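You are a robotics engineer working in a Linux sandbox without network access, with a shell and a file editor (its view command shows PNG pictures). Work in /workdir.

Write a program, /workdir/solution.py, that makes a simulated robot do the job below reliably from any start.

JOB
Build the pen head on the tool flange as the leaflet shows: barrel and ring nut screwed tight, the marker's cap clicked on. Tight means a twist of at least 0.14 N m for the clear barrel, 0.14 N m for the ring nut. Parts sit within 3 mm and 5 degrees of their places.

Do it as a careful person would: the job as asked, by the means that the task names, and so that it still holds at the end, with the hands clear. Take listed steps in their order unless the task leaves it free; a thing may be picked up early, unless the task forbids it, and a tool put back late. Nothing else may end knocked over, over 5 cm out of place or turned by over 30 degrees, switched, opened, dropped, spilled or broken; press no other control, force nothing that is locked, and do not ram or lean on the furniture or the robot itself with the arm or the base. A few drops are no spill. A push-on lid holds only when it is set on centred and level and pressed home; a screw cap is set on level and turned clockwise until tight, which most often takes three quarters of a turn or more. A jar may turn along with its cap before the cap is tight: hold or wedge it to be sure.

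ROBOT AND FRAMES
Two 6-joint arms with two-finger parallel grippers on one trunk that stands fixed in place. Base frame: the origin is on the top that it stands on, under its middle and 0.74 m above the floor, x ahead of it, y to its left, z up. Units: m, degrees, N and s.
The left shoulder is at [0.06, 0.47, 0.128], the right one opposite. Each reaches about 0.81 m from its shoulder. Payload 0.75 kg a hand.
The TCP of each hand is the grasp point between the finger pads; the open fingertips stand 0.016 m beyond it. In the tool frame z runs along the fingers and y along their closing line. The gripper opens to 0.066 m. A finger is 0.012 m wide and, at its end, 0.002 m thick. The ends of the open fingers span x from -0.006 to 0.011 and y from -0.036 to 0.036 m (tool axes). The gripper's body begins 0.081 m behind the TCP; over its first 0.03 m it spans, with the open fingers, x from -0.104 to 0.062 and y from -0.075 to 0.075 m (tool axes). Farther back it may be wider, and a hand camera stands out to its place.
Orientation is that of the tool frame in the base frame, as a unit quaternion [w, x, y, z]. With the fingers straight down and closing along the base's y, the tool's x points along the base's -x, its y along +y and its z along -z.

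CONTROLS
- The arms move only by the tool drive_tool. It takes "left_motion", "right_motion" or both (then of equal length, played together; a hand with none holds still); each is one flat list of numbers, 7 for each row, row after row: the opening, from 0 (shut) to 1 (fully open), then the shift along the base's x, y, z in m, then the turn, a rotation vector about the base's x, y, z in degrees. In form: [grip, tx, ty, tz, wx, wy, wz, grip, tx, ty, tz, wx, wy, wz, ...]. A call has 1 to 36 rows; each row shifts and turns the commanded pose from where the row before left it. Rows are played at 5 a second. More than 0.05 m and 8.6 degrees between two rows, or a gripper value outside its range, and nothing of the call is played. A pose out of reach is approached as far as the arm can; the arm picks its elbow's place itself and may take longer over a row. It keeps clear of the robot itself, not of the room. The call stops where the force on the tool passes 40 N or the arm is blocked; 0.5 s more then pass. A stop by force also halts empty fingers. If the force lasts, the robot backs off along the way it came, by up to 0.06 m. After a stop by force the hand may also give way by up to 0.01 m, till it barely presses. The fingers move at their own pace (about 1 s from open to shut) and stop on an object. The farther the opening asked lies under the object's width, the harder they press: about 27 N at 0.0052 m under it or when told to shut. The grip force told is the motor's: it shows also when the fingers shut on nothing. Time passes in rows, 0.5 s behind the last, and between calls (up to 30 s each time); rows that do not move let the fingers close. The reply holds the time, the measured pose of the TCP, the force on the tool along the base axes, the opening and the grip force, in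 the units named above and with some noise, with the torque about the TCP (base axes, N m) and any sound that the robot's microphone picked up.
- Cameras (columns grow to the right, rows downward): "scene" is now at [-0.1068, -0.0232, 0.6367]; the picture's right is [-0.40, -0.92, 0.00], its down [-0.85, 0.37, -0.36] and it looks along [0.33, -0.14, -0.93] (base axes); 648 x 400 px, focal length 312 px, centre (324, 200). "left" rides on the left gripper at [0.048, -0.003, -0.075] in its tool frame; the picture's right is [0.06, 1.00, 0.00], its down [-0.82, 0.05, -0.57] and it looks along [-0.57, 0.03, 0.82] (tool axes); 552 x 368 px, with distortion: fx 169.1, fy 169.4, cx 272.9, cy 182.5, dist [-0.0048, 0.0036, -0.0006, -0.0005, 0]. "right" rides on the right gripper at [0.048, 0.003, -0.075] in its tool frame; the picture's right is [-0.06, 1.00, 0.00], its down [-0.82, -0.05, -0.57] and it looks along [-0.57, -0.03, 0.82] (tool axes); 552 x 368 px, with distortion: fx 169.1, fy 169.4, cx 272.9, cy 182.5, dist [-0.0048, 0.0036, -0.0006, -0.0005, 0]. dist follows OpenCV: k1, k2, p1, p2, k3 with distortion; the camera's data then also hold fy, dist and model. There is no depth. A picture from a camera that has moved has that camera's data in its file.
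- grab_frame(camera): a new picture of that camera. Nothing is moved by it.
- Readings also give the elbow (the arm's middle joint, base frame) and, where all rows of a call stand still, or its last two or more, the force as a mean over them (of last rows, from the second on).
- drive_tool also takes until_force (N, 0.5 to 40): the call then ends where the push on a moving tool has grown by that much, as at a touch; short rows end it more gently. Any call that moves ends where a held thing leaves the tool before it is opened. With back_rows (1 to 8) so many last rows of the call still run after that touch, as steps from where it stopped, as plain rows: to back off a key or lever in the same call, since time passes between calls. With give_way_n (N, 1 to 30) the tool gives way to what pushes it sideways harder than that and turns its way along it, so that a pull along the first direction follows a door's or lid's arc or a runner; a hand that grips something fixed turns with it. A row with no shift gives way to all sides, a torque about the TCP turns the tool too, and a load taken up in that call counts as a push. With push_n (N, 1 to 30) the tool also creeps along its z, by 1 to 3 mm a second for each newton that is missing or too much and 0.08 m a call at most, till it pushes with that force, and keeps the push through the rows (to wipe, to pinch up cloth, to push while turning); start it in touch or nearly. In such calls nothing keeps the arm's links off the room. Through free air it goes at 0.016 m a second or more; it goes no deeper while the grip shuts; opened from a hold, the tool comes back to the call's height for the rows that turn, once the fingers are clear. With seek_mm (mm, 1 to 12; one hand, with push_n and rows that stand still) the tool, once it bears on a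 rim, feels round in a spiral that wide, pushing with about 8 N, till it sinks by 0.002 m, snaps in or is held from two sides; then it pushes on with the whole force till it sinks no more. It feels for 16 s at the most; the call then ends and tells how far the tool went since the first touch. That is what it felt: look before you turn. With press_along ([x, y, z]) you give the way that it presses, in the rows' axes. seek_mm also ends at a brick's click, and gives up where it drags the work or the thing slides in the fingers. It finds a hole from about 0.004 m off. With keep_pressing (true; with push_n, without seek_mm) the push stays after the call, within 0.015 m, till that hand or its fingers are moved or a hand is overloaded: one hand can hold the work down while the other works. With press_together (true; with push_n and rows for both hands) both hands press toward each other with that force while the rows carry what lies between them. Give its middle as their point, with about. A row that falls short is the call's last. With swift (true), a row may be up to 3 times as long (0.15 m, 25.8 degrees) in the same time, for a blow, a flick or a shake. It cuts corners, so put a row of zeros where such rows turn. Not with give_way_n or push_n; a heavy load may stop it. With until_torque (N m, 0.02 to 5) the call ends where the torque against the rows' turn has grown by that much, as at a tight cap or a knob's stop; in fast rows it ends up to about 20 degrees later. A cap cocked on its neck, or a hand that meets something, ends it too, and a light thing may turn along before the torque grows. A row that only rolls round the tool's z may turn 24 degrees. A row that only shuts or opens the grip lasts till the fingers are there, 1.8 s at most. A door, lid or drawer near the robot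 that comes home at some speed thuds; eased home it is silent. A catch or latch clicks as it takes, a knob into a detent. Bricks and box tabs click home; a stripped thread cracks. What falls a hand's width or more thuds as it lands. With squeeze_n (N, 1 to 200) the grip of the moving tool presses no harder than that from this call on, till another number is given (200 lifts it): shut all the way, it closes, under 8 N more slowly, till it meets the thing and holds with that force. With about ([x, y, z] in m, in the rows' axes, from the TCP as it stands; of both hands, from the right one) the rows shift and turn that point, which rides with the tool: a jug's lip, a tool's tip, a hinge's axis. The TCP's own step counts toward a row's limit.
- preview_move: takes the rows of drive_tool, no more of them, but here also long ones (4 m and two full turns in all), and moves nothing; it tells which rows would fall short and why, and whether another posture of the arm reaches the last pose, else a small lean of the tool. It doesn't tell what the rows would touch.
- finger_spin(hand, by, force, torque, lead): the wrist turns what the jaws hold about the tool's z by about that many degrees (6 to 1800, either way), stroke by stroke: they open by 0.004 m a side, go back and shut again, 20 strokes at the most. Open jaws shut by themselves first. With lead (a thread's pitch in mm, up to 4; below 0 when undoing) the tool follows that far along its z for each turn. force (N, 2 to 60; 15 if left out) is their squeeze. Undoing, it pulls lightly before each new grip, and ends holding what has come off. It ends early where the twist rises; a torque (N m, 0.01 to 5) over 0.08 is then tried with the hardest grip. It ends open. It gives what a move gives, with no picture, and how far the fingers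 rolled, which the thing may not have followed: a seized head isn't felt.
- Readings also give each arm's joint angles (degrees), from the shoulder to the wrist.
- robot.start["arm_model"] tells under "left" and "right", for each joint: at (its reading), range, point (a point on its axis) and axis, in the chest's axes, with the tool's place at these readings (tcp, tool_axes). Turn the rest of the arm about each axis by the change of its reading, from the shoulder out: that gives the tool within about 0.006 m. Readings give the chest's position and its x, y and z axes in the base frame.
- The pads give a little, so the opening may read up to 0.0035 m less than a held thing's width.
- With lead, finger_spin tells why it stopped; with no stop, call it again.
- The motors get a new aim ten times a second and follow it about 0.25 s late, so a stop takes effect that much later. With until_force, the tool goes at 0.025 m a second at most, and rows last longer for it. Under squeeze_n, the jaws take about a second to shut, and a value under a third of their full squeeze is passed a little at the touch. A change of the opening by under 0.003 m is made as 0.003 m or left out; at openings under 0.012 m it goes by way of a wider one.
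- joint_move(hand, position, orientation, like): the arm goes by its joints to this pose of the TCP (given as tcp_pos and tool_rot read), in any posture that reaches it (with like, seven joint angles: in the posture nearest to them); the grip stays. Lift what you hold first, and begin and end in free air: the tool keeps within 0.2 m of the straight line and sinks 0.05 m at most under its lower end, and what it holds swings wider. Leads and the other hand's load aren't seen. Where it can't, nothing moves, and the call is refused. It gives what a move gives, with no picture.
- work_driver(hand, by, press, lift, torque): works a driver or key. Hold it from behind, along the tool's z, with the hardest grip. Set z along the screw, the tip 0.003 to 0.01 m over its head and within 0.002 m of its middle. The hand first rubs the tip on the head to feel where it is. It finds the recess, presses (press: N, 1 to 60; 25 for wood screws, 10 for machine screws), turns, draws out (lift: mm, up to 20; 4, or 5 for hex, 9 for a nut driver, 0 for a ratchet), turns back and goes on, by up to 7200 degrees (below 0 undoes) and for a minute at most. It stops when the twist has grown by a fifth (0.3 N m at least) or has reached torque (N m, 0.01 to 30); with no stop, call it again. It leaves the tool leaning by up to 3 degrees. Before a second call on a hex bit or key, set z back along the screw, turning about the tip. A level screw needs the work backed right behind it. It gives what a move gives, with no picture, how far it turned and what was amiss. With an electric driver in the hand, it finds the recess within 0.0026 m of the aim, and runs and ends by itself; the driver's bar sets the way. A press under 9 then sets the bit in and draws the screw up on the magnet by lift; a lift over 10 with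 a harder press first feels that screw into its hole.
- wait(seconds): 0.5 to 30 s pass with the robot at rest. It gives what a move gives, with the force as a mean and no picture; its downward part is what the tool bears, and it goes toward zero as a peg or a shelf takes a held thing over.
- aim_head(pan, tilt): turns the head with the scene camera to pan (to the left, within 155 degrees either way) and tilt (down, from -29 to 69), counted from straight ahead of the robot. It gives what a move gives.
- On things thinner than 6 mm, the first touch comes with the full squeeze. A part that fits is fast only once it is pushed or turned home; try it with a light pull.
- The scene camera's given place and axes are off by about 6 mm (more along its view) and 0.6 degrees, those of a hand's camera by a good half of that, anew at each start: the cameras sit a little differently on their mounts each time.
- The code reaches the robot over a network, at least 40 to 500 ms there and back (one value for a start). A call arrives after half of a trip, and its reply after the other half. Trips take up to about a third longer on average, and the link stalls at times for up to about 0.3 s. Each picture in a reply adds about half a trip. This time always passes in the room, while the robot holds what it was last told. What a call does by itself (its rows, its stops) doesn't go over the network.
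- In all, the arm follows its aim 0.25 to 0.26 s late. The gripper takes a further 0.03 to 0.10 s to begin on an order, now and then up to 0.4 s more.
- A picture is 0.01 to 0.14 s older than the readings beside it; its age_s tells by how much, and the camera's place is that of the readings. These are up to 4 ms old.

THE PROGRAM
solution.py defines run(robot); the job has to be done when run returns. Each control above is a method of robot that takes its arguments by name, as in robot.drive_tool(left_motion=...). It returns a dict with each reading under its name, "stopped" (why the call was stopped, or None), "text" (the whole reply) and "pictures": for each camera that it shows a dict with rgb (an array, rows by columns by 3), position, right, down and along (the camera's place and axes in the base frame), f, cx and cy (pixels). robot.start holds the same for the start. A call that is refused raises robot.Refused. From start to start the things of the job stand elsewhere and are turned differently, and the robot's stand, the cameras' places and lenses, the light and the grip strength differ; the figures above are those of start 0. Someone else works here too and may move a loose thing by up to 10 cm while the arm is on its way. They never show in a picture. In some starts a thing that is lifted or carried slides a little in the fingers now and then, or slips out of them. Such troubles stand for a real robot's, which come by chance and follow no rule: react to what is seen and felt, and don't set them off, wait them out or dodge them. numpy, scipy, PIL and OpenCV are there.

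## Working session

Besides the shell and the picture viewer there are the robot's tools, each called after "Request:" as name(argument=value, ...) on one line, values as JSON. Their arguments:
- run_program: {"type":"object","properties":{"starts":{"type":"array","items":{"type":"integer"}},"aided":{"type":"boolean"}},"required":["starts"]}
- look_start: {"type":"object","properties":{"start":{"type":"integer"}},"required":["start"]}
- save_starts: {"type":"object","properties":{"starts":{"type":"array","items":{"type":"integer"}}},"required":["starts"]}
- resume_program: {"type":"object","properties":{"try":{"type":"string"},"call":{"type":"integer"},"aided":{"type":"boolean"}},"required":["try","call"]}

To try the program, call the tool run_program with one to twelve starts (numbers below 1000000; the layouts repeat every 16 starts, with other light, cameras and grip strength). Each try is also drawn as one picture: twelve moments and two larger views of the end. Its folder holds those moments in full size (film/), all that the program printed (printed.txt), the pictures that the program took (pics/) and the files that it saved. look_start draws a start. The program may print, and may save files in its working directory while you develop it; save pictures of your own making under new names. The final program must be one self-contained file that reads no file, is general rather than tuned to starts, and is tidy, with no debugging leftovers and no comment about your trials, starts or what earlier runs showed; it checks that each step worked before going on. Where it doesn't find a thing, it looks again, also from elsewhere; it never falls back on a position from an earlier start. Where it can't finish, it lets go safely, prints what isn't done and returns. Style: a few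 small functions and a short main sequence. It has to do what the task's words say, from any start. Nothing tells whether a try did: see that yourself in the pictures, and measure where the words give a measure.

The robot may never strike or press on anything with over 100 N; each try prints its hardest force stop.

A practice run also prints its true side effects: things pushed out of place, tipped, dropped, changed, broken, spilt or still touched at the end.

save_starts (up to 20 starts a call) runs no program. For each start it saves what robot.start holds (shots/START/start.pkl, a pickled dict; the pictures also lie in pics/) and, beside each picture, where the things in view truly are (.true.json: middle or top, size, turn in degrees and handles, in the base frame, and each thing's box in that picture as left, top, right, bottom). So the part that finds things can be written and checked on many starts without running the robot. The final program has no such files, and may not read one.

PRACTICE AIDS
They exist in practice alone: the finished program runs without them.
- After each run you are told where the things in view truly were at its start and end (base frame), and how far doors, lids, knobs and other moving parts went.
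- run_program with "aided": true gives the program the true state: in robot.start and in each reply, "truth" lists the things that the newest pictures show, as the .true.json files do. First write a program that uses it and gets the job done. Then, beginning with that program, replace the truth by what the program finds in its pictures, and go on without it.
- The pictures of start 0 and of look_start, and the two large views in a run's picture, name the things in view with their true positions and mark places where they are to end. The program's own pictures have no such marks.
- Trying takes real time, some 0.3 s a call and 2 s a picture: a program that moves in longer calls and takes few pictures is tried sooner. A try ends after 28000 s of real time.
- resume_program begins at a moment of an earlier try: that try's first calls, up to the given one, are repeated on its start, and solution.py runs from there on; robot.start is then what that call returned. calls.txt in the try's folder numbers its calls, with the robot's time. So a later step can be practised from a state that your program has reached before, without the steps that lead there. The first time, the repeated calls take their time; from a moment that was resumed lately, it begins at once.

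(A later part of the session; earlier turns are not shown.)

```bash
cd /workdir; cat src/a_base.py src/b_arm.py
```

```text
import heapq
import itertools

import cv2
import numpy as np
from scipy.optimize import least_squares
from scipy.spatial import ConvexHull
from scipy.spatial.transform import Rotation

MM = 0.001
DEG = np.pi / 180
UP = np.array([0.0, 0.0, 1.0])


class Trouble(Exception):
    """A step did not work out."""


def pairs(items):
    return zip(items, items[1:])


def ranked(options):
    """Tuples by their first entry, highest first."""
    return sorted(options, key=lambda option: -option[0])


# ---------------------------------------------------------------- frames

def frame(rot=np.eye(3), pos=(0, 0, 0)):
    pose = np.eye(4)
    pose[:3, :3], pose[:3, 3] = rot, pos
    return pose


def turn(vector):
    return cv2.Rodrigues(np.array(vector, float))[0]


def turn_between(new, old):
    return Rotation.from_matrix(new[:3, :3] @ old[:3, :3].T).as_rotvec()


def apply(pose, points):
    return np.asarray(points) @ pose[:3, :3].T + pose[:3, 3]


def inverse(pose):
    return frame(pose[:3, :3].T, -pose[:3, :3].T @ pose[:3, 3])


def unit(vectors):
    vectors = np.asarray(vectors, float)
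    return vectors / (np.linalg.norm(vectors, axis=-1, keepdims=True) + 1e-12)


def moved(pose, shift=(0, 0, 0), rotation=(0, 0, 0), about=None):
    """The pose turned about a point (its own origin if none is given), then shifted."""
    about = pose[:3, 3] if about is None else about
    rot = turn(rotation)
    return frame(rot @ pose[:3, :3], rot @ (pose[:3, 3] - about) + about + shift)


def swing(old, new):
    """The shortest turn that takes one direction into another."""
    axis = np.cross(unit(old), unit(new))
    return unit(axis) * np.arctan2(np.linalg.norm(axis), unit(old) @ unit(new))


def angle(a, b):
    return np.linalg.norm(swing(a, b))


def along(pos, axis=UP):
    """A frame at pos whose z is the axis."""
    return frame(turn(swing(UP, axis)), pos)


def heading(yaw):
    return np.array([np.cos(yaw), np.sin(yaw), 0.0])


def hand_pose(pos, yaw, pitch=0.0):
    """Fingers down with the camera on the side of yaw; pitch leans the wrist toward that side."""
    x = heading(yaw)
    return frame(np.c_[x, np.cross(-UP, x), -UP] @ turn([0, -pitch, 0]), pos)


def pose_gap(new, old):
    return np.r_[new[:3, 3] - old[:3, 3], turn_between(new, old)]


# ---------------------------------------------------------------- arms

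FULL_OPENING = 66 * MM
FRICTION_BAND = np.array([0.3, 0.65, 0.35, 0, 0, 0]) * DEG


class Arm:
    """One arm: kinematics with calibrated joint offsets, and moves that servo on the readings."""

    def __init__(self, robot, name):
        self.robot, self.name = robot, name
        model = robot.start['arm_model'][name]
        self.joints = [i for i, axis in enumerate(model['axis']) if any(axis)]
        chest = np.array(robot.start['chest position'])
        self.axes = unit(np.array(model['axis'])[self.joints])
        self.points = np.array(model['point'])[self.joints] + chest
        self.zero = np.array(model['at'])[self.joints] * DEG
        self.limits = np.array(model['range'])[self.joints] * DEG
        self.tool = frame(Rotation.from_matrix(np.array(model['tool_axes']).T).as_matrix(), model['tcp'] + chest)
        self.shoulder = self.points[1]
        self.side = np.sign(self.shoulder[1])
        self.offsets = np.zeros(6)
        self.lag = np.zeros(6)
        self.grip = 1.0
        self.twin = self.load = self.hold = None
        self.heard = ''
        self.take(robot.start)
        self.mount = inverse(self.pose) @ camera_pose(robot.start['pictures'][name])

    def forward(self, q):
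        """The tool's pose and the Jacobian at these joint angles."""
        pose, axes, points = np.eye(4), [], []
        for axis, point, change in zip(self.axes, self.points, q - self.zero):
            axes.append(pose[:3, :3] @ axis)
            points.append(apply(pose, point))
            rot = turn(axis * change)
            pose = pose @ frame(rot, point - rot @ point)
        pose = pose @ self.tool
        return pose, np.vstack([np.cross(axes, pose[:3, 3] - points).T, np.transpose(axes)])

    def solve(self, goal, q, rounds=40):
        """Joint angles near q that give the pose, and whether they do."""
        for _ in range(rounds):
            pose, jacobian = self.forward(q)
            gap = pose_gap(goal, pose)
            if np.abs(gap).max() < 2e-5:
                break
            step = np.linalg.solve(jacobian.T @ jacobian + 1e-5 * np.eye(6), jacobian.T @ gap)
            q = q + step / max(1.0, np.abs(step).max() / 0.5)
        return q, np.abs(gap).max() < MM

    def posture(self, goal, margin=3 * DEG):
        """The readings at which the hand is truly at the goal, elbow up and wrist unflipped; None if out of reach."""
        wrist = apply(goal, [0, 0, -0.2]) - self.shoulder
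        ahead = self.points[4] - self.shoulder
        bearing = np.arctan2(wrist[1], wrist[0]) - np.arctan2(ahead[1], ahead[0])
        seed = np.array([self.zero[0] + bearing * self.axes[0][2], 0, 110 * DEG, 0, 60 * DEG, 0])
        seed[5] = -turn_between(self.forward(seed)[0], goal) @ self.forward(seed)[1][3:, 5]
        q, solved = self.solve(goal, seed)
        if q[4] < 0:
            q = q + [0, 0, 0, np.pi, -2 * q[4], np.pi]
        q = (q - self.offsets + np.pi) % (2 * np.pi) - np.pi
        inside = np.all((q > self.limits[:, 0] + margin) & (q < self.limits[:, 1] - margin))
        return q if solved and inside and q[2] > 15 * DEG else None

    def forearm(self, pose):
        """Points roughly along the forearm."""
        wrist = apply(pose, [0, 0, -0.2])
        return np.linspace(wrist, np.r_[self.shoulder[:2], max(wrist[2], 0.38)], 10)

    def can(self, goal):
        """Whether the hand reaches a pose with the wrist well bent."""
        q = self.posture(goal, 8 * DEG)
        return q is not None and q[4] > 15 * DEG

    def take(self, reply):
        w, x, y, z = reply[self.name + '_tool_rot']
        read = frame(Rotation.from_quat([x, y, z, w]).as_matrix(), reply[self.name + '_tcp_pos'])
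        self.q = self.solve(read, np.array(reply[self.name + '_joint angles'])[self.joints] * DEG, 4)[0]
        self.width, self.torque = reply[self.name + '_grip_width'], reply[self.name + '_moment'][2]
        self.heard += str(reply.get('heard', ''))
        self.reply = reply
        if self.load and self.width < self.load.waist / 2:
            part, self.load = self.load, None
            part.pose, part.known = self.pose @ self.hold, False
            raise Trouble(f'the {part.name} slipped out of the fingers')

    @property
    def pose(self):
        return self.forward(self.q + self.offsets)[0]

    def roll(self, q):
        """How far the last joint is turned clockwise, seen from behind the fingers."""
        return q[5] * np.sign(self.axes[5] @ self.tool[:3, 2])

    def motion(self, steps):
        """Steps of shift and turn (radians) at the present grip, as the robot takes them."""
        rows = [[self.grip, *step[:3], *np.degrees(step[3:])] for step in np.array(steps, float)]
        return {self.name + '_motion': np.ravel(rows).tolist()}

    def drive(self, steps, **options):
        for first in range(0, len(steps), 36):
            reply = self.robot.drive_tool(**self.motion(steps[first:first + 36]), **options)
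            self.take(reply)
            self.twin.take(reply)
            if reply['stopped']:
                break
        return reply

    def way(self, start, end, stride, sweep=8 * DEG):
        """Poses between two postures: along a straight line, turning as the joints would."""
        begin, finish = self.forward(start)[0][:3, 3], self.forward(end)[0][:3, 3]
        rows = int(np.linalg.norm(finish - begin) / stride) + 1
        while True:
            poses = [frame(self.forward(start + (end - start) * t)[0][:3, :3], begin + (finish - begin) * t)
                     for t in np.linspace(0, 1, rows + 1)]
            if max(np.linalg.norm(turn_between(b, a)) for a, b in pairs(poses)) < sweep:
                return poses
            rows += 1 + rows // 4

    def steps(self, goals, *limits):
        """The steps that lead through true poses, straight from each to the next."""
        postures = [self.q, *map(self.posture, goals)]
        if any(q is None for q in postures):
            raise Trouble(f'the {self.name} hand cannot reach {goals[-1][:3, 3].round(3)}')
        return [pose_gap(b, a) for start, end in pairs(postures) for a, b in pairs(self.way(start, end, *limits))]

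    def may(self, *goals):
        """Whether the robot, which keeps clear of itself, lets the hand go through these poses."""
        return 'fall short' not in self.robot.preview_move(**self.motion(self.steps(goals, 0.2, 30 * DEG)[:36]))['text']

    def move(self, *goals, stride=0.03, **options):
        before = self.q
        reply = self.drive(self.steps(goals, stride) + [np.zeros(6)] * 2, **options)
        self.lag = np.clip(self.lag + self.q - before, -FRICTION_BAND, FRICTION_BAND)
        return reply

    def nudge(self, gap, **options):
        """A small move that also takes up the friction of joints that turn back. The wrist, which moves in
        jerks, is left alone while the hand's direction is good enough."""
        jacobian = self.forward(self.q + self.offsets)[1]
        if np.linalg.norm(gap[3:]) < 0.8 * DEG and np.linalg.norm(gap[:3]) < 3 * MM:
            wanted = np.r_[np.linalg.solve(jacobian[:3, :3], gap[:3]), 0, 0, 0]
        else:
            wanted = np.linalg.solve(jacobian.T @ jacobian + 1e-5 * np.eye(6), jacobian.T @ gap)
        slack = np.sign(wanted) * FRICTION_BAND - self.lag
        order = wanted + 0.6 * slack * np.minimum(np.abs(wanted) / (0.2 * DEG), 1)
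        before = self.q
        step = pose_gap(self.forward(before + order)[0], self.forward(before)[0])
        rows = int(max(np.linalg.norm(step[:3]) / (6 * MM), np.linalg.norm(step[3:]) / (3 * DEG))) + 1
        reply = self.drive([step / rows] * rows, **options)
        went = self.q - before
        self.lag = np.clip(self.lag + order + 2 * went * (np.abs(went) > 0.1 * DEG), -FRICTION_BAND, FRICTION_BAND)
        return reply

    def settle(self, goal, within=1 * MM, tries=10):
        """Nudge until the hand is at a true pose; height counts half."""
        for _ in range(tries):
            gap = pose_gap(goal, self.pose)
            if np.linalg.norm(gap[:3] * [1, 1, 0.5]) < within and np.linalg.norm(gap[3:]) < DEG:
                return True
            self.nudge(gap)
        return False

    @property
    def foot(self):
        """Where the lower end of the load is."""
        return (self.pose @ self.hold)[:3, 3]

    def putting(self, place):
        """The pose of the hand that holds its load upright with the lower end at a place."""
        return moved(self.pose, place - self.foot, swing((self.pose @ self.hold)[:3, 2], UP), about=self.foot)

    def look(self):
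        picture = self.robot.grab_frame(camera=self.name)['pictures'][self.name]
        return View(picture, self.pose @ self.mount, self)

    def open_to(self, width, **options):
        self.grip = float(np.clip(width / FULL_OPENING, 0, 1))
        return self.drive(np.zeros((2, 6)), **options)


def camera_pose(picture):
    axes = np.c_[picture['right'], picture['down'], picture['along']]
    return frame(Rotation.from_matrix(axes).as_matrix(), picture['position'])
```

```bash
cd /workdir; cat src/c_shapes.py src/d_vision.py src/d_zparts.py src/e_calib.py
```

```text
# ---------------------------------------------------------------- shapes

class Solid:
    """A convex piece of a thing, from its corners in mm. Without a material it only hides what is behind it."""

    def __init__(self, corners, material=None):
        self.corners, self.material = np.array(corners, float) * MM, material
        self.faces = np.unique(ConvexHull(self.corners).equations.round(8), axis=0)


def lathe(material, *rings, at=(0, 0), sides=32):
    """A round solid from (radius, height) pairs."""
    around = np.arange(sides) * 2 * np.pi / sides
    return Solid([(at[0] + r * np.cos(a), at[1] + r * np.sin(a), z) for r, z in rings for a in around], material)


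def rod(material, radius, low, high, **where):
    return lathe(material, (radius, low), (radius, high), **where)


def block(material, xs, ys, zs):
    return Solid(list(itertools.product(xs, ys, zs)), material)


def taper(material, *sections):
    """A solid from rectangular sections: (x range, y range, z)."""
    return Solid([(x, y, z) for xs, ys, z in sections for x in xs for y in ys], material)


def fingers(width):
    sections = (((-2.5, 8.8), (-0.3, 2), 17.5), ((-17, 27.5), (5.5, 24), -44), ((-18, 23), (6, 25), -80))
    return [taper(None, *[(xs, side * (np.array(ys) + width / MM / 2), z) for xs, ys, z in sections]) for side in (1, -1)]


PALM = [block(None, (-24, 26), (-75, 75), (-103, -80)), rod(None, 40, -225, -103, sides=8),
        block(None, (-106, -30), (-26, 26), (-138, -92)), block(None, (25, 62), (-10, 10), (-92, -68))]
FLANGE = [block('blue', (-45, 45), (-50, 50), (0, 12.2)), rod(None, 31, 12.2, 21.8), rod('metal', 31.1, 21.8, 22, sides=48),
          *[rod('metal', 4.1, 15, 15.2, at=at, sides=16) for at in itertools.product((-36, 36), (-41, 41))],
          rod('brass', 9.9, 22, 33.5), rod(None, 5.5, 33.5, 52)]
STAND = [block('black', (-20, 20), (-53, 53), (0, 40)), block(None, (-11, 11), (-75, 75), (0, 6))]
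LEAFLET = [taper('white', ((0, 2), (-212, 212), 0), ((151, 153), (-212, 212), 265)),
           taper(None, ((4, 195), (-208, 208), 0), ((152, 156), (-208, 208), 262))]
WALL = [block(None, (435, 500), (-700, 700), (0, 700))]
TRUNK = [rod(None, 52, 0, 45, sides=12), rod(None, 42, 45, 95, sides=12),
         taper(None, ((-22, 24), (-22, 22), 70), ((-240, -195), (-22, 22), 600)),
         *[rod(None, radius, 0, height, at=(60, y), sides=12) for y in (-470, 470) for radius, height in ((92, 22), (66, 150))]]


# ---------------------------------------------------------------- seeing

TABLE_COLOUR = np.array([132.0, 148.0, 130.0])

# For each material, the mix of red, green and blue in which it stands out; with none, any change of colour counts.
CONTRAST = {
    'blue': (-1.0, 0.0, 0.0), 'metal': (1.0, 0.0, 0.0), 'brass': (1.0, 0.0, -1.0), 'orange': (0.8, -0.8, 0.0),
    'white': (0.6, 0.0, 0.4), 'black': (-0.3, -0.4, -0.3), 'purple': (0.5, -1.0, 0.5), 'teal': (-1.0, 1.0, 0.0),
    'clear': (-0.5, -0.5, 1.0), 'steel': (0.0, 0.0, 0.0), 'hole': (0.0, 0.0, 0.0),
}


class Body:
    """Something with a pose, and with how sure that pose is: mm along and degrees about its own axes."""

    def __init__(self, solids, pose, shift=0.0, tilt=0.0):
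        self.solids = solids
        self.believe(pose, shift, tilt)

    def believe(self, pose, shift=0.0, tilt=0.0):
        self.pose = self.prior = pose
        self.doubt = np.r_[np.broadcast_to(shift, 3) * MM, np.broadcast_to(tilt, 3) * DEG] + 1e-6
        return self

    @property
    def place(self):
        return self.pose[:3, 3]

    @property
    def axis(self):
        return self.pose[:3, 2]

    def at(self, height):
        return self.place + self.axis * height


class View(Body):
    """A picture, balanced on the table's green, and its camera."""

    def __init__(self, picture, pose, arm=None):
        super().__init__([], pose)
        self.arm = arm
        self.focal = np.array([picture['f'], picture.get('fy', picture['f'])])
        self.centre = np.array([picture['cx'], picture['cy']])
        self.lens = np.array(picture.get('dist', np.zeros(5)), float)
        rgb = picture['rgb'].astype(np.float32)
        self.image = cv2.GaussianBlur(rgb * (TABLE_COLOUR / table_colour(rgb)).astype(np.float32), (0, 0), 0.7)
        self.fingers = [] if arm is None else [Body(fingers(arm.width), arm.pose)]

    def project(self, points):
        local = (points - self.place) @ self.pose[:3, :3]
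        x, y = np.moveaxis(local[..., :2] / np.maximum(local[..., 2:], 5 * MM), -1, 0)
        k1, k2, p1, p2, _ = self.lens
        r2 = np.minimum(x * x + y * y, 5)
        radial = 1 + k1 * r2 + k2 * r2 * r2
        bent = [x * radial + 2 * p1 * x * y + p2 * (r2 + 2 * x * x), y * radial + p1 * (r2 + 2 * y * y) + 2 * p2 * x * y]
        return np.stack(bent, -1) * self.focal + self.centre

    def rays(self, pixels):
        flat = ((np.asarray(pixels, float) - self.centre) / self.focal).reshape(-1, 1, 2)
        flat = cv2.undistortPoints(flat, np.eye(3), self.lens)[:, 0]
        return (np.c_[flat, np.ones(len(flat))] @ self.pose[:3, :3].T).reshape(*np.shape(pixels)[:-1], 3)

    def on_level(self, pixels, height):
        rays = self.rays(pixels)
        return self.place + rays * (height - self.place[2]) / rays[..., 2:]

    def flow(self, points):
        """Pixels moved per metre that each point moves, as 2 by 3 matrices."""
        return np.stack([self.project(points + d) - self.project(points) for d in np.eye(3) * 1e-5], -1) / 1e-5

    def inside(self, pixels, margin=3):
        return np.all((pixels > margin) & (pixels < np.array(self.image.shape[1::-1]) - 1 - margin), axis=-1)


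def table_colour(rgb):
    small = cv2.resize(rgb, None, fx=0.25, fy=0.25, interpolation=cv2.INTER_AREA).reshape(-1, 3) + 1
    red, green, blue = np.log(small).T
    usable = (small[:, 1] > 60) & (small[:, 1] < 250) & (np.abs(red - blue) < 0.35)
    greenness = np.where(usable, green - (red + blue) / 2, -1)
    return np.median(small[greenness >= np.percentile(greenness, 95)], axis=0)


def sample(image, pixels):
    pixels = pixels.astype(np.float32)
    return cv2.remap(image, pixels[..., 0], pixels[..., 1], cv2.INTER_LINEAR, borderMode=cv2.BORDER_REPLICATE)


def likeness(colours, material):
    """From 0 to 1, how much these colours look like a material."""
    def ramp(value, none, full):
        return np.clip((value - none) / (full - none), 0, 1)

    level = colours.mean(-1) + 8
    red, blue = (colours[..., 0] - colours[..., 1]) / level, (colours[..., 2] - colours[..., 1]) / level
    grey = ramp(red + blue, -0.21, -0.09) * ramp(np.abs(red) + np.abs(blue), 0.35, 0.2)
    return {
        'orange': ramp(red, 0.4, 0.65) * ramp(blue, 0, -0.2), 'brass': ramp(blue, -0.22, -0.42) * ramp(red, 0.65, 0.48),
        'purple': ramp(red, 0.08, 0.25) * ramp(blue, 0.15, 0.4), 'teal': ramp(red, -0.22, -0.38) * ramp(level, 50, 80),
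        'white': grey * ramp(level, 130, 160), 'steel': grey * ramp(level, 40, 70),
        'clear': ramp(blue - red, 0.02, 0.08) * ramp(level, 80, 105), 'black': ramp(level, 110, 75), 'hole': level / -45,
    }[material]


def first_hit(view, pixels, bodies, through=('clear',)):
    """For each pixel, the solid that is seen there, or None."""
    rays = view.rays(pixels)
    nearest, seen = np.full(len(rays), np.inf), np.full(len(rays), None)
    for body in bodies:
        eye, local = apply(inverse(body.pose), view.place), rays @ body.pose[:3, :3]
        for solid in body.solids:
            if solid.material in through:
                continue
            corners = apply(body.pose, solid.corners)
            box, behind = view.project(corners), ((corners - view.place) @ view.axis).min() < 0.01
            near = np.flatnonzero(behind | np.all((pixels > box.min(0) - 2) & (pixels < box.max(0) + 2), axis=1))
            slope = local[near] @ solid.faces[:, :3].T + 1e-12
            reach = -(solid.faces[:, :3] @ eye + solid.faces[:, 3]) / slope
            enter, leave = np.where(slope < 0, reach, 0).max(1), np.where(slope > 0, reach, np.inf).min(1)
            hit = (0 < enter) & (enter < leave) & (enter < nearest[near])
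            nearest[near[hit]], seen[near[hit]] = enter[hit], solid
    return seen


class Outline:
    """Points on the visible borders of a body's solids in one view, with their outward normals in the picture."""

    def __init__(self, view, body, scene, through=('clear',)):
        self.view, self.body = view, body
        points, normals, owners = [], [], []
        for solid in body.solids:
            if solid.material in (None, *through):
                continue
            pixels = view.project(apply(body.pose, solid.corners))
            ring = cv2.convexHull(pixels.astype(np.float32), returnPoints=False)[:, 0]
            ring = np.r_[ring, ring[0]]
            sides = np.diff(pixels[ring], axis=0)
            marks = np.r_[0, np.cumsum(np.linalg.norm(sides, axis=1))]
            stops = np.linspace(0, marks[-1], int(np.clip(marks[-1] / 2, 8, 160)), endpoint=False) + 0.1
            points.append(np.transpose([np.interp(stops, marks, c) for c in solid.corners[ring].T]))
            normals.append(unit(sides[np.clip(np.searchsorted(marks, stops) - 1, 0, len(sides) - 1)]) @ [[0, -1], [1, 0]])
            owners += [solid] * len(stops)
        points, normals = np.vstack(points), np.vstack(normals)
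        pixels = view.project(apply(body.pose, points))
        flanks = np.r_[pixels - 0.5 * normals, pixels + 2 * normals]
        inner, outer = np.split(first_hit(view, flanks, scene + view.fingers, through), 2)
        keep = view.inside(pixels) & [a is s and (b is None or b.material != s.material)
                                      for s, a, b in zip(owners, inner, outer)]
        self.points, self.normals = points[keep], normals[keep]
        self.materials = np.array([s.material for s in owners])[keep]
        self.mix = np.array([CONTRAST[s.material] for s in owners], np.float32)[keep]

    @property
    def world(self):
        return apply(self.body.pose, self.points)

    def shades(self, pixels, outside):
        """How much each point's material stands out at these pixels (one row of them a point) from the outside."""
        change = sample(self.view.image, pixels) - sample(self.view.image, outside)
        any_change = 50 * np.tanh(np.linalg.norm(change - 0.6 * change.mean(-1, keepdims=True), axis=-1) / 50)
        return np.where(self.mix.any(1, keepdims=True), np.einsum('nkc,nc->nk', change, self.mix), any_change)

    def find_edges(self, reach):
        """Look along the normals for the nearest strong fall of contrast."""
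        pixels = self.view.project(self.world)
        steps = np.arange(-reach - 1, reach + 1.1, 0.25)
        across = pixels[:, None] + self.normals[:, None] * steps[:, None]
        shades = self.shades(across, across[:, -1:])
        fall, steps = shades[:, :-4] - shades[:, 4:], steps[2:-2]
        best = np.argmax(fall * np.exp(-0.5 * (steps / reach) ** 2), axis=1)
        strength = fall[np.arange(len(best)), best]
        weights = np.maximum(fall - 0.6 * strength[:, None], 0) * (np.abs(steps - steps[best, None]) < 1.6) + 1e-9
        self.edges = pixels + self.normals * ((weights @ steps) / weights.sum(1))[:, None]
        self.trust = np.clip((strength - 2) / 6, 0, 1)

    def misses(self):
        return np.sum((self.view.project(self.world) - self.edges) * self.normals, axis=1)

    def flanks(self, shifts, inward, outward):
        """Pixels just inside and just outside each point, for each of many shifts of the body."""
        pixels = self.view.project(self.world)[:, None] + np.einsum('nij,kj->nki', self.view.flow(self.world), shifts)
        return pixels - inward * self.normals[:, None], pixels + outward * self.normals[:, None]

    def response(self, shifts):
        """The summed edge strength for each shift."""
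        return np.clip(self.shades(*self.flanks(shifts, 1.5, 1.5)) / 25, -0.5, 1).sum(0)

    def match(self, shifts):
        """For each shift, how far each material's colour is inside its outline and not outside. One material scores
        up to 1; each further one adds to that if it is there and takes away if it is not."""
        inner, outer = (sample(self.view.image, pixels) for pixels in self.flanks(shifts, 1.3, 2))
        score = 0.3
        for material in set(self.materials):
            own = self.materials == material
            gain = np.clip(likeness(inner[own], material) - likeness(outer[own], material), -1, 1)
            score += gain.sum(0) / (own.sum() + 1) - 0.3
        return score


def outlines(views, bodies, scene):
    found = [Outline(view, body, scene) for view in views for body in bodies]
    return [outline for outline in found if len(outline.points)]


def lattice(spans, step):
    return np.array(list(itertools.product(*[np.arange(-(s // step), s // step + 1) * step for s in spans]))) * MM


def slide(views, body, others, spans, step):
    """Shift a body to where its outline meets the strongest edges; spans and step in mm, along the base's axes."""
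    grid, seen = lattice(spans, step), outlines(views, [body], [body, *others])
    if seen:
        body.pose = moved(body.pose, grid[np.argmax(sum(outline.response(grid) for outline in seen))])


def fit(views, bodies, others=(), reaches=(4, 3, 2, 1.5, 1.5)):
    """Adjust cameras and bodies, each within its doubt, until outlines lie on edges. Each body gets its support:
    the share of its outline that does."""
    movers = [*views, *bodies]
    slot = {mover: slice(6 * i, 6 * i + 6) for i, mover in enumerate(movers)}
    for reach in reaches:
        seen = outlines(views, bodies, [*bodies, *others])
        for outline in seen:
            outline.find_edges(reach)
        for _ in range(3):
            normal, pull = np.zeros((6 * len(movers),) * 2), np.zeros(6 * len(movers))
            for mover in movers:
                own = np.kron(np.eye(2), mover.prior[:3, :3].T) / mover.doubt[:, None]
                normal[slot[mover], slot[mover]] = own.T @ own
                pull[slot[mover]] = own.T @ own @ pose_gap(mover.prior, mover.pose)
            for outline in seen:
                world, misses = outline.world, outline.misses()
                slope = np.einsum('ni,nij->nj', outline.normals, outline.view.flow(world))
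                rows = np.zeros((len(world), len(pull)))
                for mover, sign in ((outline.body, 1), (outline.view, -1)):
                    rows[:, slot[mover]] = sign * np.c_[slope, np.cross(world - mover.place, slope)]
                weights = 2 * outline.trust / (1 + (4 * misses / reach) ** 2)
                normal += rows.T @ (rows * weights[:, None])
                pull -= rows.T @ (weights * misses)
            change = np.linalg.solve(normal, pull)
            for mover in movers:
                mover.pose = moved(mover.pose, *np.split(change[slot[mover]], 2))
    for body in bodies:
        hits = [outline.trust * (np.abs(outline.misses()) < 0.8) for outline in seen if outline.body is body]
        body.support = np.concatenate(hits).mean() if sum(map(len, hits)) >= 8 else 0.0
    return seen


# ---------------------------------------------------------------- finding things

class Part(Body):
    """A loose round part; its origin is the middle of its lower end. Sizes are given in mm.

    colour, mark: its most telling material and how far up that is. waist: how thick it is where it is held.
    pinch: how far up the fingertips go. gates: the heights at which its lower end passes over or into something
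    on its way down. rest: the height at which it then stops. seat: its height once it is screwed or pressed home."""

    def __init__(self, name, solids, colour, mark, waist, pinch, gates, rest, seat=None):
        super().__init__(solids, frame())
        self.name, self.colour, self.gates = name, colour, np.array(gates) * MM
        self.mark, self.waist, self.pinch, self.rest, self.seat = np.array([mark, waist, pinch, rest, seat or rest]) * MM
        self.corners = np.vstack([solid.corners for solid in solids])
        self.length, self.radius = self.corners[:, 2].max(), self.corners[:, 1].max()
        self.is_long, self.is_faint = self.length > 0.09, colour == 'steel'
        self.known, self.is_set_in, self.ruled_out = False, False, []

    @property
    def ends(self):
        return np.array([self.place, self.at(self.length)])

    def rests(self):
        """The poses in which it may rest on the bench, with its mark over the origin."""
        lean = -2 * DEG * (self.name == 'barrel')
        lying = [heading(yaw) + lean * UP for yaw in np.arange(0, 360, 6 if self.length > 0.05 else 20) * DEG]
        poses = [frame(), frame(turn([np.pi, 0, 0]))] + [along((0, 0, 0), axis) for axis in lying]
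        return [moved(pose, -pose[:3, 2] * self.mark * [1, 1, 0] - UP * apply(pose, self.corners)[:, 2].min()) for pose in poses]


def make_parts():
    """The parts, in the order of the leaflet."""
    return [
        Part('spring', [rod('steel', 8.1, 0, 24)],
             'steel', mark=12, waist=16.5, pinch=12, gates=[52], rest=32),
        Part('plunger', [lathe('brass', (9.6, 0), (10.4, 1), (10.4, 24)), rod('hole', 7.2, 24, 24.1)],
             'brass', mark=12, waist=21, pinch=12, gates=[56], rest=56),
        Part('barrel', [rod('black', 18, 0, 16), rod('clear', 12.5, 16, 88), rod('brass', 15, 88, 100)],
             'brass', mark=94, waist=30, pinch=82, gates=[80, 33], rest=26.5, seat=22),
        Part('marker', [lathe('black', (5, 0), (6.2, 15.4)), rod(None, 6.3, 15.4, 19.6), rod('teal', 6.3, 19.6, 58.7),
                        rod(None, 6.3, 58.7, 62.6), lathe('black', (6.3, 62.6), (6.3, 90), (5.4, 105), (2.8, 119.5)),
                        lathe('purple', (2.3, 119.5), (1.8, 124), (0.7, 128))],
             'teal', mark=39, waist=13, pinch=72, gates=[122, 80], rest=62),
        Part('bush', [rod('white', 11, 0, 8), rod('white', 14.5, 8, 16), rod('hole', 7.3, 16, 16.1), rod('hole', 7.3, -0.1, 0)],
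             'white', mark=14, waist=29, pinch=10.5, gates=[190, 122], rest=114),
        Part('nut', [rod('orange', 20.1, 0, 20), rod('hole', 9.2, 20, 20.1), rod('hole', 15.5, -0.1, 0)],
             'orange', mark=16, waist=40, pinch=9, gates=[190, 130], rest=119, seat=114.5),
        Part('cap', [lathe('purple', (7.4, 0), (7, 43), (5.8, 46)), block('purple', (6, 9.4), (-2, 2), (7, 42))],
             'purple', mark=23, waist=15, pinch=24, gates=[190], rest=157, seat=156),
    ]


def find_fixture(view, solids, middle, spans, others):
    """Something that stands on the bench nearly square to the robot."""
    tries = [Body(solids, frame(turn(UP * yaw * DEG), middle)) for yaw in (0, -4, 4)]
    for body in tries:
        slide([view], body, others, spans, 3)
        fit([view], [body.believe(body.pose, (10, 10, 0), (0, 0, 5))], others)
    return max(tries, key=lambda body: body.support)


def patches(view, part, others, count):
    """The pixels where the part's colour stands out most as a patch of its size, on the free bench."""
    grid = lattice((252, 480, 0), 2).reshape(253, 481, 3) + [0.168, 0, min(part.mark, part.radius)]
    pixels, steep = view.project(grid), unit(grid - view.place)[..., 2] < -0.6
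    seen = likeness(sample(view.image, pixels), part.colour) * (view.inside(pixels) & steep)
    if seen.any():
        seen[seen > 0] *= np.equal(first_hit(view, pixels[seen > 0], others + view.fingers, through=()), None)
    core, wide = (cv2.GaussianBlur(seen, (0, 0), k * part.radius / (2 * MM)) for k in (0.8, 2))
    score = core - 1.5 * wide
    peaks = (score > 0.02) & (score == cv2.dilate(score, np.ones((11, 11))))
    return pixels[peaks][np.argsort(-score[peaks])][:count]


def rate(view, part, pose, others, span=4):
    """How well the part matches the picture near a pose, and the pose where it matches best."""
    body, shifts = Body(part.solids, pose), lattice((span, span, 0), 1)
    outline = Outline(view, body, [body, *others], through=())
    if len(outline.points) < 6:
        return 0.0, pose
    scores = outline.match(shifts)
    return scores.max(), moved(pose, shifts[scores.argmax()])


def spot(view, part, others, count=4):
    """Where and how the part may be resting on the bench: (score, pose) pairs, best first."""
    found = []
    for pixel in patches(view, part, others, count):
        poses = [moved(rest, view.on_level(pixel, apply(rest, UP * part.mark)[2]) * [1, 1, 0]) for rest in part.rests()]
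        found.append(max((rate(view, part, pose, others) for pose in poses), key=lambda pair: pair[0]))
    return ranked(found)


# ---------------------------------------------------------------- calibration

def sight_flange(view, flange, span):
    """The true pose of a hand's camera, from the flange in its picture."""
    guess = Body(FLANGE, flange.pose)
    slide([view], guess, [], (span, span, 0), 2)
    view.believe(moved(view.pose, rotation=swing(guess.place - view.place, flange.place - view.place)), 20, 8)
    fit([view], [flange.believe(flange.pose)], reaches=(7, 6, 4, 3, 2, 1.5, 1.5))
    return flange.support > 0.6


def adjust_arms(sightings, flange, first_mounts):
    """Joint offsets, camera mounts and the flange's place that explain where the cameras were seen to be."""
    arms, rough = list(first_mounts), flange.pose

    def use(x):
        for arm, own in zip(arms, x[3:].reshape(-1, 12)):
            arm.offsets, arm.mount = own[:6], moved(first_mounts[arm], own[6:9], own[9:])
        flange.believe(moved(rough, (x[0], x[1], 0), x[2] * UP))

    def errors(x):
        use(x)
        gaps = [pose_gap(arm.forward(q + arm.offsets)[0] @ arm.mount @ seen, flange.pose) for arm, q, seen in sightings]
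        return np.r_[np.ravel(gaps / np.r_[[0.4 * MM] * 3, 0.3 * DEG, 0.3 * DEG, 0.15 * DEG]), x / doubt]

    of_arm = np.r_[[0.5 * DEG] * 3, [2.5 * DEG] * 3, [3.5 * MM] * 3, [0.4 * DEG] * 3]
    doubt = np.r_[8 * MM, 8 * MM, 2 * DEG, np.tile(of_arm, len(arms))]
    use(least_squares(errors, np.zeros(len(doubt)), x_scale=doubt, loss='soft_l1', f_scale=2).x)


# Sideways offset from the flange, height, yaw and pitch of the calibration views.
SIGHTS = [(0.08, 0.20, 90, 0), (0.0, 0.17, 135, 0), (0.0, 0.14, 180, 0), (0.03, 0.12, 90, 0),
          (0.12, 0.17, 90, 30), (0.17, 0.19, 90, 5)]


def calibrate(arms, flange):
    sightings, first_mounts = [], {arm: arm.mount for arm in arms}
    for arm in arms:
        for aside, height, yaw, pitch in SIGHTS:
            arm.move(hand_pose(flange.place + [0, arm.side * aside, height], arm.side * yaw * DEG, pitch * DEG))
            view = arm.look()
            if sight_flange(view, flange, 12 if arm.offsets.any() else 50):
                sightings.append((arm, arm.q, inverse(view.pose) @ flange.pose))
                adjust_arms(sightings, flange, first_mounts)
        arm.move(hand_pose(flange.place + [0, arm.side * 0.17, 0.25], arm.side * 90 * DEG))
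        arm.move(hand_pose([0.17, arm.side * 0.33, 0.28], arm.side * 140 * DEG))
    return sightings
```

```bash
cd /workdir; cat src/f_bench.py src/g_hands.py
```

```text
# ---------------------------------------------------------------- the bench

def fill(xs, ys, zs, pitch=15):
    return np.array(list(itertools.product(*[np.linspace(a, b, int((b - a) / pitch) + 2) for a, b in (xs, ys, zs)]))) * MM


PALM_POINTS = np.vstack([fill(*np.c_[solid.corners.min(0), solid.corners.max(0)] / MM) for solid in PALM])
PALM_POINTS = PALM_POINTS[(PALM_POINTS[:, 2] > -0.14) | (np.hypot(*PALM_POINTS[:, :2].T) < 0.043)]


def finger_points(width):
    ends = np.array([solid.corners.reshape(3, 4, 3) for solid in fingers(width)])
    return np.vstack([np.linspace(ends[:, k], ends[:, k + 1], count).reshape(-1, 3) for k, count in ((0, 12), (1, 4))])


def distance(points, bodies):
    """How far each point is at least from all of these bodies."""
    nearest = np.full(len(points), np.inf)
    for body in bodies:
        local = apply(inverse(body.pose), points)
        for solid in body.solids:
            nearest = np.minimum(nearest, (local @ solid.faces[:, :3].T + solid.faces[:, 3]).max(1))
    return nearest


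def raised(pose, height):
    return moved(pose, UP * max(height - pose[2, 3], 0))


def apart(a, b):
    """The distance between two places, seen from above."""
    return np.linalg.norm((a - b)[:2])


class Bench:
    """The two arms and what is known to be around them."""

    def __init__(self, robot):
        self.robot = robot
        self.arms = left, right = Arm(robot, 'left'), Arm(robot, 'right')
        left.twin, right.twin = right, left
        self.parts = {part.name: part for part in make_parts()}
        self.fixtures = [Body(TRUNK + WALL, frame())]
        self.flange, self.head_mount = None, frame()
        self.built, self.racked = [], []

    def holder(self, part):
        return next((arm for arm in self.arms if arm.load is part), None)

    def hand(self, arm, pose=None):
        return Body(PALM + fingers(arm.width), arm.pose if pose is None else pose)

    def things(self, *without):
        for arm in self.arms:
            if arm.load:
                arm.load.pose = arm.pose @ arm.hold
        return [body for body in self.fixtures + [part for part in self.parts.values() if part.known] if body not in without]

    def overview(self):
        picture = self.robot.grab_frame(camera='scene')['pictures']['scene']
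        return View(picture, camera_pose(picture) @ self.head_mount)

    def room(self, arm, poses, bodies, width=None, floor=-1.0):
        """The least room left around the hand and its load at these poses; the palm needs more than the fingers."""
        near = finger_points(arm.width if width is None else width)
        if arm.load:
            near = np.vstack([near, apply(arm.hold, arm.load.corners[::4])])
        counts = len(near), len(PALM_POINTS), 10
        needs, floors = np.repeat([0, 8 * MM, 45 * MM], counts), np.repeat([floor, max(floor, 0), 0], counts)
        clouds = [np.vstack([apply(pose, np.vstack([near, PALM_POINTS])), arm.forearm(pose)]) for pose in poses]
        return min((np.minimum(distance(cloud, bodies), cloud[:, 2] - floors) - needs).min() for cloud in clouds)

    def routes(self, arm, goal):
        """Routes to a pose that keep clear of everything: the wide ones, shortest first, then the narrow ones."""
        start, bodies = arm.pose, self.things(arm.load) + [self.hand(arm.twin)]
        enough = min(25 * MM, self.room(arm, [start, goal], bodies, floor=0.02) - 2 * MM)
        routes, narrow = [[goal]], []
        for height in (0.14, 0.19, 0.23, 0.27):
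            up, over = raised(start, height), raised(goal, height)
            hub = hand_pose([0.15, arm.side * 0.25, max(up[2, 3], over[2, 3])], arm.side * 90 * DEG)
            routes += [[up, over, goal], [up, hub, over, goal], [moved(start, UP * 0.04), hub, moved(goal, UP * 0.04), goal]]
        for route in routes:
            postures = [arm.q, *map(arm.posture, route)]
            if all(q is not None for q in postures):
                poses = [pose for a, b in pairs(postures) for pose in arm.way(a + arm.offsets, b + arm.offsets, 0.02)]
                room = self.room(arm, poses, bodies, floor=0.02)
                if room >= enough:
                    yield route
                elif room >= 0:
                    narrow.append((room, route))
        yield from (route for _, route in ranked(narrow))

    def try_travel(self, arm, goal, *then):
        """Go to a pose if the robot allows a route to it and on through further poses; returns whether it did."""
        route = next((route for route in itertools.islice(self.routes(arm, goal), 3) if arm.may(*route, *then)), [])
        for pose in route:
            if np.abs(pose_gap(pose, arm.pose)).max() > 5 * MM:
                if arm.move(pose)['stopped'] or np.linalg.norm(pose[:3, 3] - arm.pose[:3, 3]) > 0.03:
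                    raise Trouble(f'the {arm.name} hand was stopped on its way')
        return bool(route)

    def travel(self, arm, goal):
        if not self.try_travel(arm, goal):
            raise Trouble(f'no free way for the {arm.name} hand')

    def begin(self, task, plans, bodies, width=None, floor=-1.0):
        """Go to the start of the best plan that can be carried out; returns its arm and poses. A plan is a liking
        (in metres), an arm and its poses. Lack of room and a wound-up wrist are taken off the liking."""
        queue = sorted((-liking, False, index) for index, (liking, _, _) in enumerate(plans))
        while queue:
            cost, rated, index = heapq.heappop(queue)
            _, arm, poses = plans[index]
            if rated and self.try_travel(arm, *poses):
                return arm, poses
            if not rated and all(map(arm.can, poses)):
                room = self.room(arm, poses, bodies, width, floor)
                if room > -2 * MM:
                    cost += max(15 * MM - room, 0) + 1.5 * MM * abs(arm.posture(poses[0])[5])
                    heapq.heappush(queue, (cost, True, index))
        raise Trouble(f'no room to {task}')

    def park(self, *arms):
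        for arm in arms:
            goal = hand_pose([0.17, arm.side * 0.33, 0.28], arm.side * 140 * DEG)
            if np.linalg.norm(goal[:3, 3] - arm.pose[:3, 3]) > 0.03:
                self.travel(arm, goal)

    def survey(self):
        """Find the fixtures, and calibrate the arms and the head's camera on them."""
        for arm in self.arms:
            arm.move(raised(moved(arm.pose, [-0.03, 0, 0]), 0.28))
        self.park(*self.arms)
        view = self.overview()
        self.flange = find_fixture(view, FLANGE, (0.14, 0, 0), (100, 160, 0), self.fixtures)
        if self.flange.support < 0.4:
            raise Trouble('the flange is not in sight')
        stand = find_fixture(view, STAND, (0.14, -0.2, 0), (100, 120, 0), [self.flange, *self.fixtures])
        leaflet = find_fixture(view, LEAFLET, (0.25, 0, 0), (90, 150, 0), [self.flange, stand, *self.fixtures])
        given, seen_at = view.pose, self.flange.place
        calibrate(self.arms, self.flange)
        for body in (stand, leaflet):
            body.believe(moved(body.pose, self.flange.place - seen_at), (10, 10, 0), (0, 0, 3))
        view.believe(moved(given, self.flange.place - seen_at), 10, 0.7)
        fit([view], [self.flange, stand, leaflet], self.fixtures, reaches=(6, 5, 4, 3, 2, 1.5))
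        self.head_mount = inverse(given) @ view.pose
        self.fixtures += [self.flange, stand, leaflet]
        for name, slot in (('marker', (0, 0.03, 0.004)), ('cap', (0, -0.03, 0.034))):
            self.parts[name].pose, self.parts[name].known = frame(pos=apply(stand.pose, slot)), True
            self.racked.append(self.parts[name])

    def find(self, view, part):
        """Look for a loose part in a picture, leaving out places where a close look showed that it is not."""
        for score, pose in spot(view, part, self.things(part), 8):
            if score > 0.6 and all(apart(pose[:3, 3], place) > 0.015 for place in part.ruled_out):
                part.pose, part.known = pose, True
                return True
        return False

    def take_stock(self):
        """See with the head where the loose parts are."""
        self.park(*self.arms)
        view = self.overview()
        loose = [part for part in self.parts.values() if part not in self.built + self.racked]
        for part in sorted(loose, key=lambda part: -part.radius):
            part.known = self.find(view, part)

    def search(self, part):
        """Look all over the bench with the hands' cameras."""
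        for arm in self.arms:
            self.park(arm.twin)
            for x, aside, yaw in ((0.0, 0.25, 180), (0.2, 0.28, 135), (0.12, 0.1, 90), (0.0, 0.15, 90)):
                pose = hand_pose([x, arm.side * aside, 0.24], arm.side * yaw * DEG)
                if self.try_travel(arm, pose) and self.find(arm.look(), part):
                    return self.park(arm)
        part.ruled_out = []
        raise Trouble(f'the {part.name} is nowhere to be seen')


# ---------------------------------------------------------------- picking

PAD_MIDDLE = 2 * MM
FINGERTIP = 17 * MM
PLAY = 14 * MM
STRAIGHT = np.cos(15 * DEG)


def pinching(place, yaw, pitch=0.0, depth=0.0):
    """The hand's pose with the fingertips at a place or some way beyond it."""
    return hand_pose(place, yaw, pitch) @ frame(pos=(-PAD_MIDDLE, 0, depth - FINGERTIP))


def end_grasp(part, yaw):
    """The hand's pose, in the part's frame, for holding it from its upper end."""
    return pinching(UP * part.pinch, yaw)


def grasps(part, pitch):
    """The poses of this pitch in which the fingers close across a resting part."""
    place = part.at(part.length / 2 if part.is_long else part.pinch)
    if part.axis[2] > 0.9:
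        place = part.at(part.pinch + 0.7 * min(part.length - part.pinch, 11 * MM) * abs(np.sin(pitch)))
    if abs(part.axis[2]) > 0.9:
        beside_clip = (-30, -15, 0, 15, 30, 150, 165, 180, 195, 210)
        return [pinching(place, yaw * DEG, pitch) for yaw in (beside_clip if part.name == 'cap' else range(0, 360, 10))]
    yaw = np.arctan2(part.axis[1], part.axis[0])
    poses = [pinching(place, way, pitch, 5 * MM) for way in (yaw, yaw + np.pi)]
    return [moved(pose, UP * max(2 * MM - apply(pose, finger_points(0))[:, 2].min(), 0)) for pose in poses]


def over(grasp, part, clearance=30 * MM):
    """The pose straight above a grasp in which the fingertips are clear of the part."""
    top = apply(part.pose, part.corners)[:, 2].max()
    return moved(grasp, UP * (top + clearance - apply(grasp, finger_points(0))[:, 2].min()))


def hover(bench, part, arms):
    """Bring an open hand over the part, to take it as nearly from its upper end as there is room for.
    Returns the arm and the grasp in the part's frame."""
    plans = []
    for arm, pitch in itertools.product(arms, np.arange(-50, 51, 10) * DEG):
        for grasp in grasps(part, pitch):
            straightness = -grasp[:3, 2] @ (UP if part.is_long and abs(part.axis[2]) < 0.5 else part.axis)
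            liking = 0.06 * straightness + 5 * MM * (straightness > STRAIGHT) - 0.03 * apart(grasp[:3, 3], arm.shoulder)
            plans.append((liking, arm, [over(grasp, part), moved(grasp, -UP * 2 * MM)]))
    arm, poses = bench.begin(f'take the {part.name}', plans, bench.things(part), part.waist + PLAY)
    return arm, inverse(part.pose) @ moved(poses[1], UP * 2 * MM)


def refine(bench, arm, part):
    """Find a resting part in a hand's picture; returns how far its ends are from where they were thought to be."""
    view, others, before = arm.look(), bench.things(part), part.ends
    if part in bench.racked:
        slide([view], part, others, (12, 12, 0), 1)
    else:
        score, pose = rate(view, part, part.pose, others, 6)
        score, pose = ranked([(score + 0.1, pose), *spot(view, part, others, 3)])[0]
        if score < 0.5:
            part.ruled_out.append(part.place)
            raise Trouble(f'the {part.name} is not where it was seen')
        part.pose = pose
    standing = abs(part.axis[2]) > 0.9
    fit([view], [part.believe(part.pose, (3, 3, 1) if standing else 2, 0.1 if standing else (6, 6, 0))], others)
    if part in bench.racked and part.support < 0.3:
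        bench.racked.remove(part)
        raise Trouble(f'the {part.name} is not in its stand')
    return np.linalg.norm(part.ends - before, axis=1).max()


def approach(bench, part):
    """Hover over a part, lower and lower, until it is seen where it is thought to be; returns the arm and the grasp."""
    for arm in bench.arms:
        arm.open_to(part.waist + PLAY)
    arm, grasp = hover(bench, part, bench.arms)
    if part.is_set_in:
        return arm, part.pose @ grasp
    surprise = refine(bench, arm, part)
    for _ in range(4):
        if surprise > 0.04:
            bench.park(arm)
        arm, grasp = hover(bench, part, bench.arms if surprise > 0.04 else [arm])
        arm.settle(over(part.pose @ grasp, part, 8 * MM), 1.5 * MM)
        surprise = refine(bench, arm, part)
        if surprise < 4 * MM:
            return arm, part.pose @ grasp
    raise Trouble(f'the {part.name} cannot be made out')


def glide(arm, goal, stride, patience=8 * MM):
    """Move up or down in short steps, steering back to the vertical through a pose at each.
    Returns False, with the push taken off again, if the hand falls behind because something stops it."""
    owed = 0.0
    for _ in range(80):
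        gap, height = pose_gap(goal, arm.pose), arm.pose[2, 3]
        if abs(gap[2]) < 1.5 * MM:
            return True
        gap[2] = np.clip(gap[2], -stride, stride)
        arm.nudge(gap)
        behind = gap[2] - (arm.pose[2, 3] - height)
        owed = owed + behind if behind / gap[2] > 0.5 else 0.0
        if abs(owed) > patience:
            arm.drive([np.r_[-UP * owed * 0.7, 0, 0, 0]])
            break
    return False


def close_on(arm, part, squeeze=200):
    arm.open_to(0, squeeze_n=squeeze)
    if not -(8 if part.is_long else 4) * MM < arm.width - part.waist < 4 * MM:
        part.pose = frame() if part.is_faint else part.pose
        raise Trouble(f'the fingers missed the {part.name}')


def centred(hold, part):
    """A part's pose in the hand once the closing fingers have pushed it into their middle plane."""
    hold = moved(hold, rotation=swing(hold[:3, 2], hold[:3, 2] * [1, 0, 1]))
    return moved(hold, (0, -hold[1, 3], 0))


def pick(bench, part):
    """Take hold of a part, and lift it unless it is in its place on the flange."""
    arm, grasp = approach(bench, part)
    arm.settle(over(grasp, part, 6 * MM), 1.5 * MM)
    if not glide(arm, grasp, 6 * MM) and arm.pose[2, 3] > grasp[2, 3] + 4 * MM:
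        raise Trouble(f'the fingers were stopped above the {part.name}')
    arm.settle(grasp, 0.8 * MM, 6)
    close_on(arm, part)
    arm.load, arm.hold = part, centred(inverse(arm.pose) @ part.pose, part)
    bench.racked = [other for other in bench.racked if other is not part]
    part.ruled_out = []
    if not part.is_set_in:
        glide(arm, moved(grasp, UP * 45 * MM), 12 * MM, 20 * MM)
    return arm


def let_go(arm, part):
    if arm.load:
        part.pose, arm.load = arm.pose @ arm.hold, None
    arm.open_to(part.waist + PLAY)


def put_down(bench, arm):
    """Set the load on a free spot of the bench, as near to upright as the hand can lean and the part can stand."""
    part, bodies, plans = arm.load, bench.things(arm.load), []
    lean = np.arctan2(arm.hold[0, 2], -arm.hold[2, 2])
    for quarters, x, aside, yaw in itertools.product(range(-2, 3), (0.02, 0.07, 0.12, 0.17), (0.14, 0.2, 0.26), range(0, 360, 30)):
        pitch, place = quarters * 90 * DEG - lean, np.array([x, arm.side * aside, 0])
        if abs(pitch) < 62 * DEG and (quarters % 2 or part.name != 'marker'):
            pose = pinching(place, yaw * DEG, np.clip(pitch, -50 * DEG, 50 * DEG))
            pose = moved(pose, -UP * apply(pose @ arm.hold, part.corners)[:, 2].min())
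            liking = 0.3 * min(distance(place[None] + UP * 5 * MM, bodies)[0], 0.07) - 0.05 * abs(quarters)
            plans.append((liking - 0.01 * abs(np.sin(yaw * DEG)), arm, [moved(pose, UP * 0.03), pose]))
    pose = bench.begin(f'put the {part.name} down', plans, bodies)[1][1]
    glide(arm, moved(pose, -UP * 2 * MM), 5 * MM, 7 * MM)
    let_go(arm, part)
    glide(arm, over(arm.pose, part), 12 * MM, 20 * MM)


# ---------------------------------------------------------------- handing over

def meetings(bench, giver):
    """Plans for showing the upper end of the load so that the other hand has room to take it."""
    part, taker, bodies = giver.load, giver.twin, bench.things(giver.load)
    for aside, roll in itertools.product((0.09, 0.04), np.arange(0, 360, 15) * DEG):
        give = hand_pose(bench.flange.place + [0.02, aside, 0.21], giver.side * 90 * DEG, 45 * DEG) @ frame(turn(UP * roll))
        shown = give @ giver.hold
        if shown[2, 2] > 0.6 and giver.can(give):
            rooms = [bench.room(taker, poses, bodies + [bench.hand(giver, give)], part.waist + PLAY)
                     for _, _, poses in takings(taker, part, shown) if all(map(taker.can, poses))]
            if rooms:
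                yield min(max(rooms), 15 * MM) + 0.005 * shown[2, 2] + 0.02 * aside, giver, [give]


def takings(taker, part, shown):
    """Plans for taking a part that is held out at a pose."""
    ends = [shown @ end_grasp(part, yaw * DEG) for yaw in range(0, 360, 30)]
    return [(0, taker, [moved(end, shown[:3, 2] * 0.05), end]) for end in ends]


def measure_offered(bench, giver):
    """Look with both hands at a part that is held out; update how it is held, as the taking hand sees it."""
    part, views = giver.load, [giver.twin.look(), giver.look()]
    hands = [bench.hand(arm) for arm in bench.arms]
    part.pose = giver.pose @ giver.hold
    fit(views[1:], [part.believe(part.pose, 2, (3, 3, 0))], hands, reaches=(6, 4, 3, 2))
    before = part.place
    slide(views[:1], part, hands, (6, 6, 6), 1)
    views[1].believe(moved(views[1].pose, part.place - before), 3, 1)
    fit(views, [part.believe(part.pose, 3, (3, 3, 0))], hands)
    giver.hold = inverse(giver.pose) @ part.pose


def hand_over(bench, giver):
    """Pass a long part that was picked up lying to the other hand, which holds it from its upper end."""
    part, taker, task = giver.load, giver.twin, f'hand the {giver.load.name} over'
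    taker.open_to(part.waist + PLAY)
    bench.begin(task, list(meetings(bench, giver)), bench.things(part))
    shown = giver.pose @ giver.hold
    grasp = inverse(shown) @ bench.begin(task, takings(taker, part, shown), bench.things(part) + [bench.hand(giver)])[1][1]

    def take(short):
        return giver.pose @ giver.hold @ frame(pos=UP * short) @ grasp

    for short in (0.05, 0.03):
        taker.settle(take(short), 1.5 * MM)
        measure_offered(bench, giver)
    taker.settle(take(0.025), 1.5 * MM)
    taker.move(take(0), stride=8 * MM)
    taker.settle(take(0), 0.8 * MM)
    close_on(taker, part)
    taker.load, taker.hold, giver.load = part, inverse(taker.pose) @ giver.pose @ giver.hold, None
    giver.open_to(part.waist + 2 * PLAY)
    giver.move(giver.pose @ frame(pos=-0.07 * UP), stride=15 * MM)
    bench.park(giver)
    return taker
```

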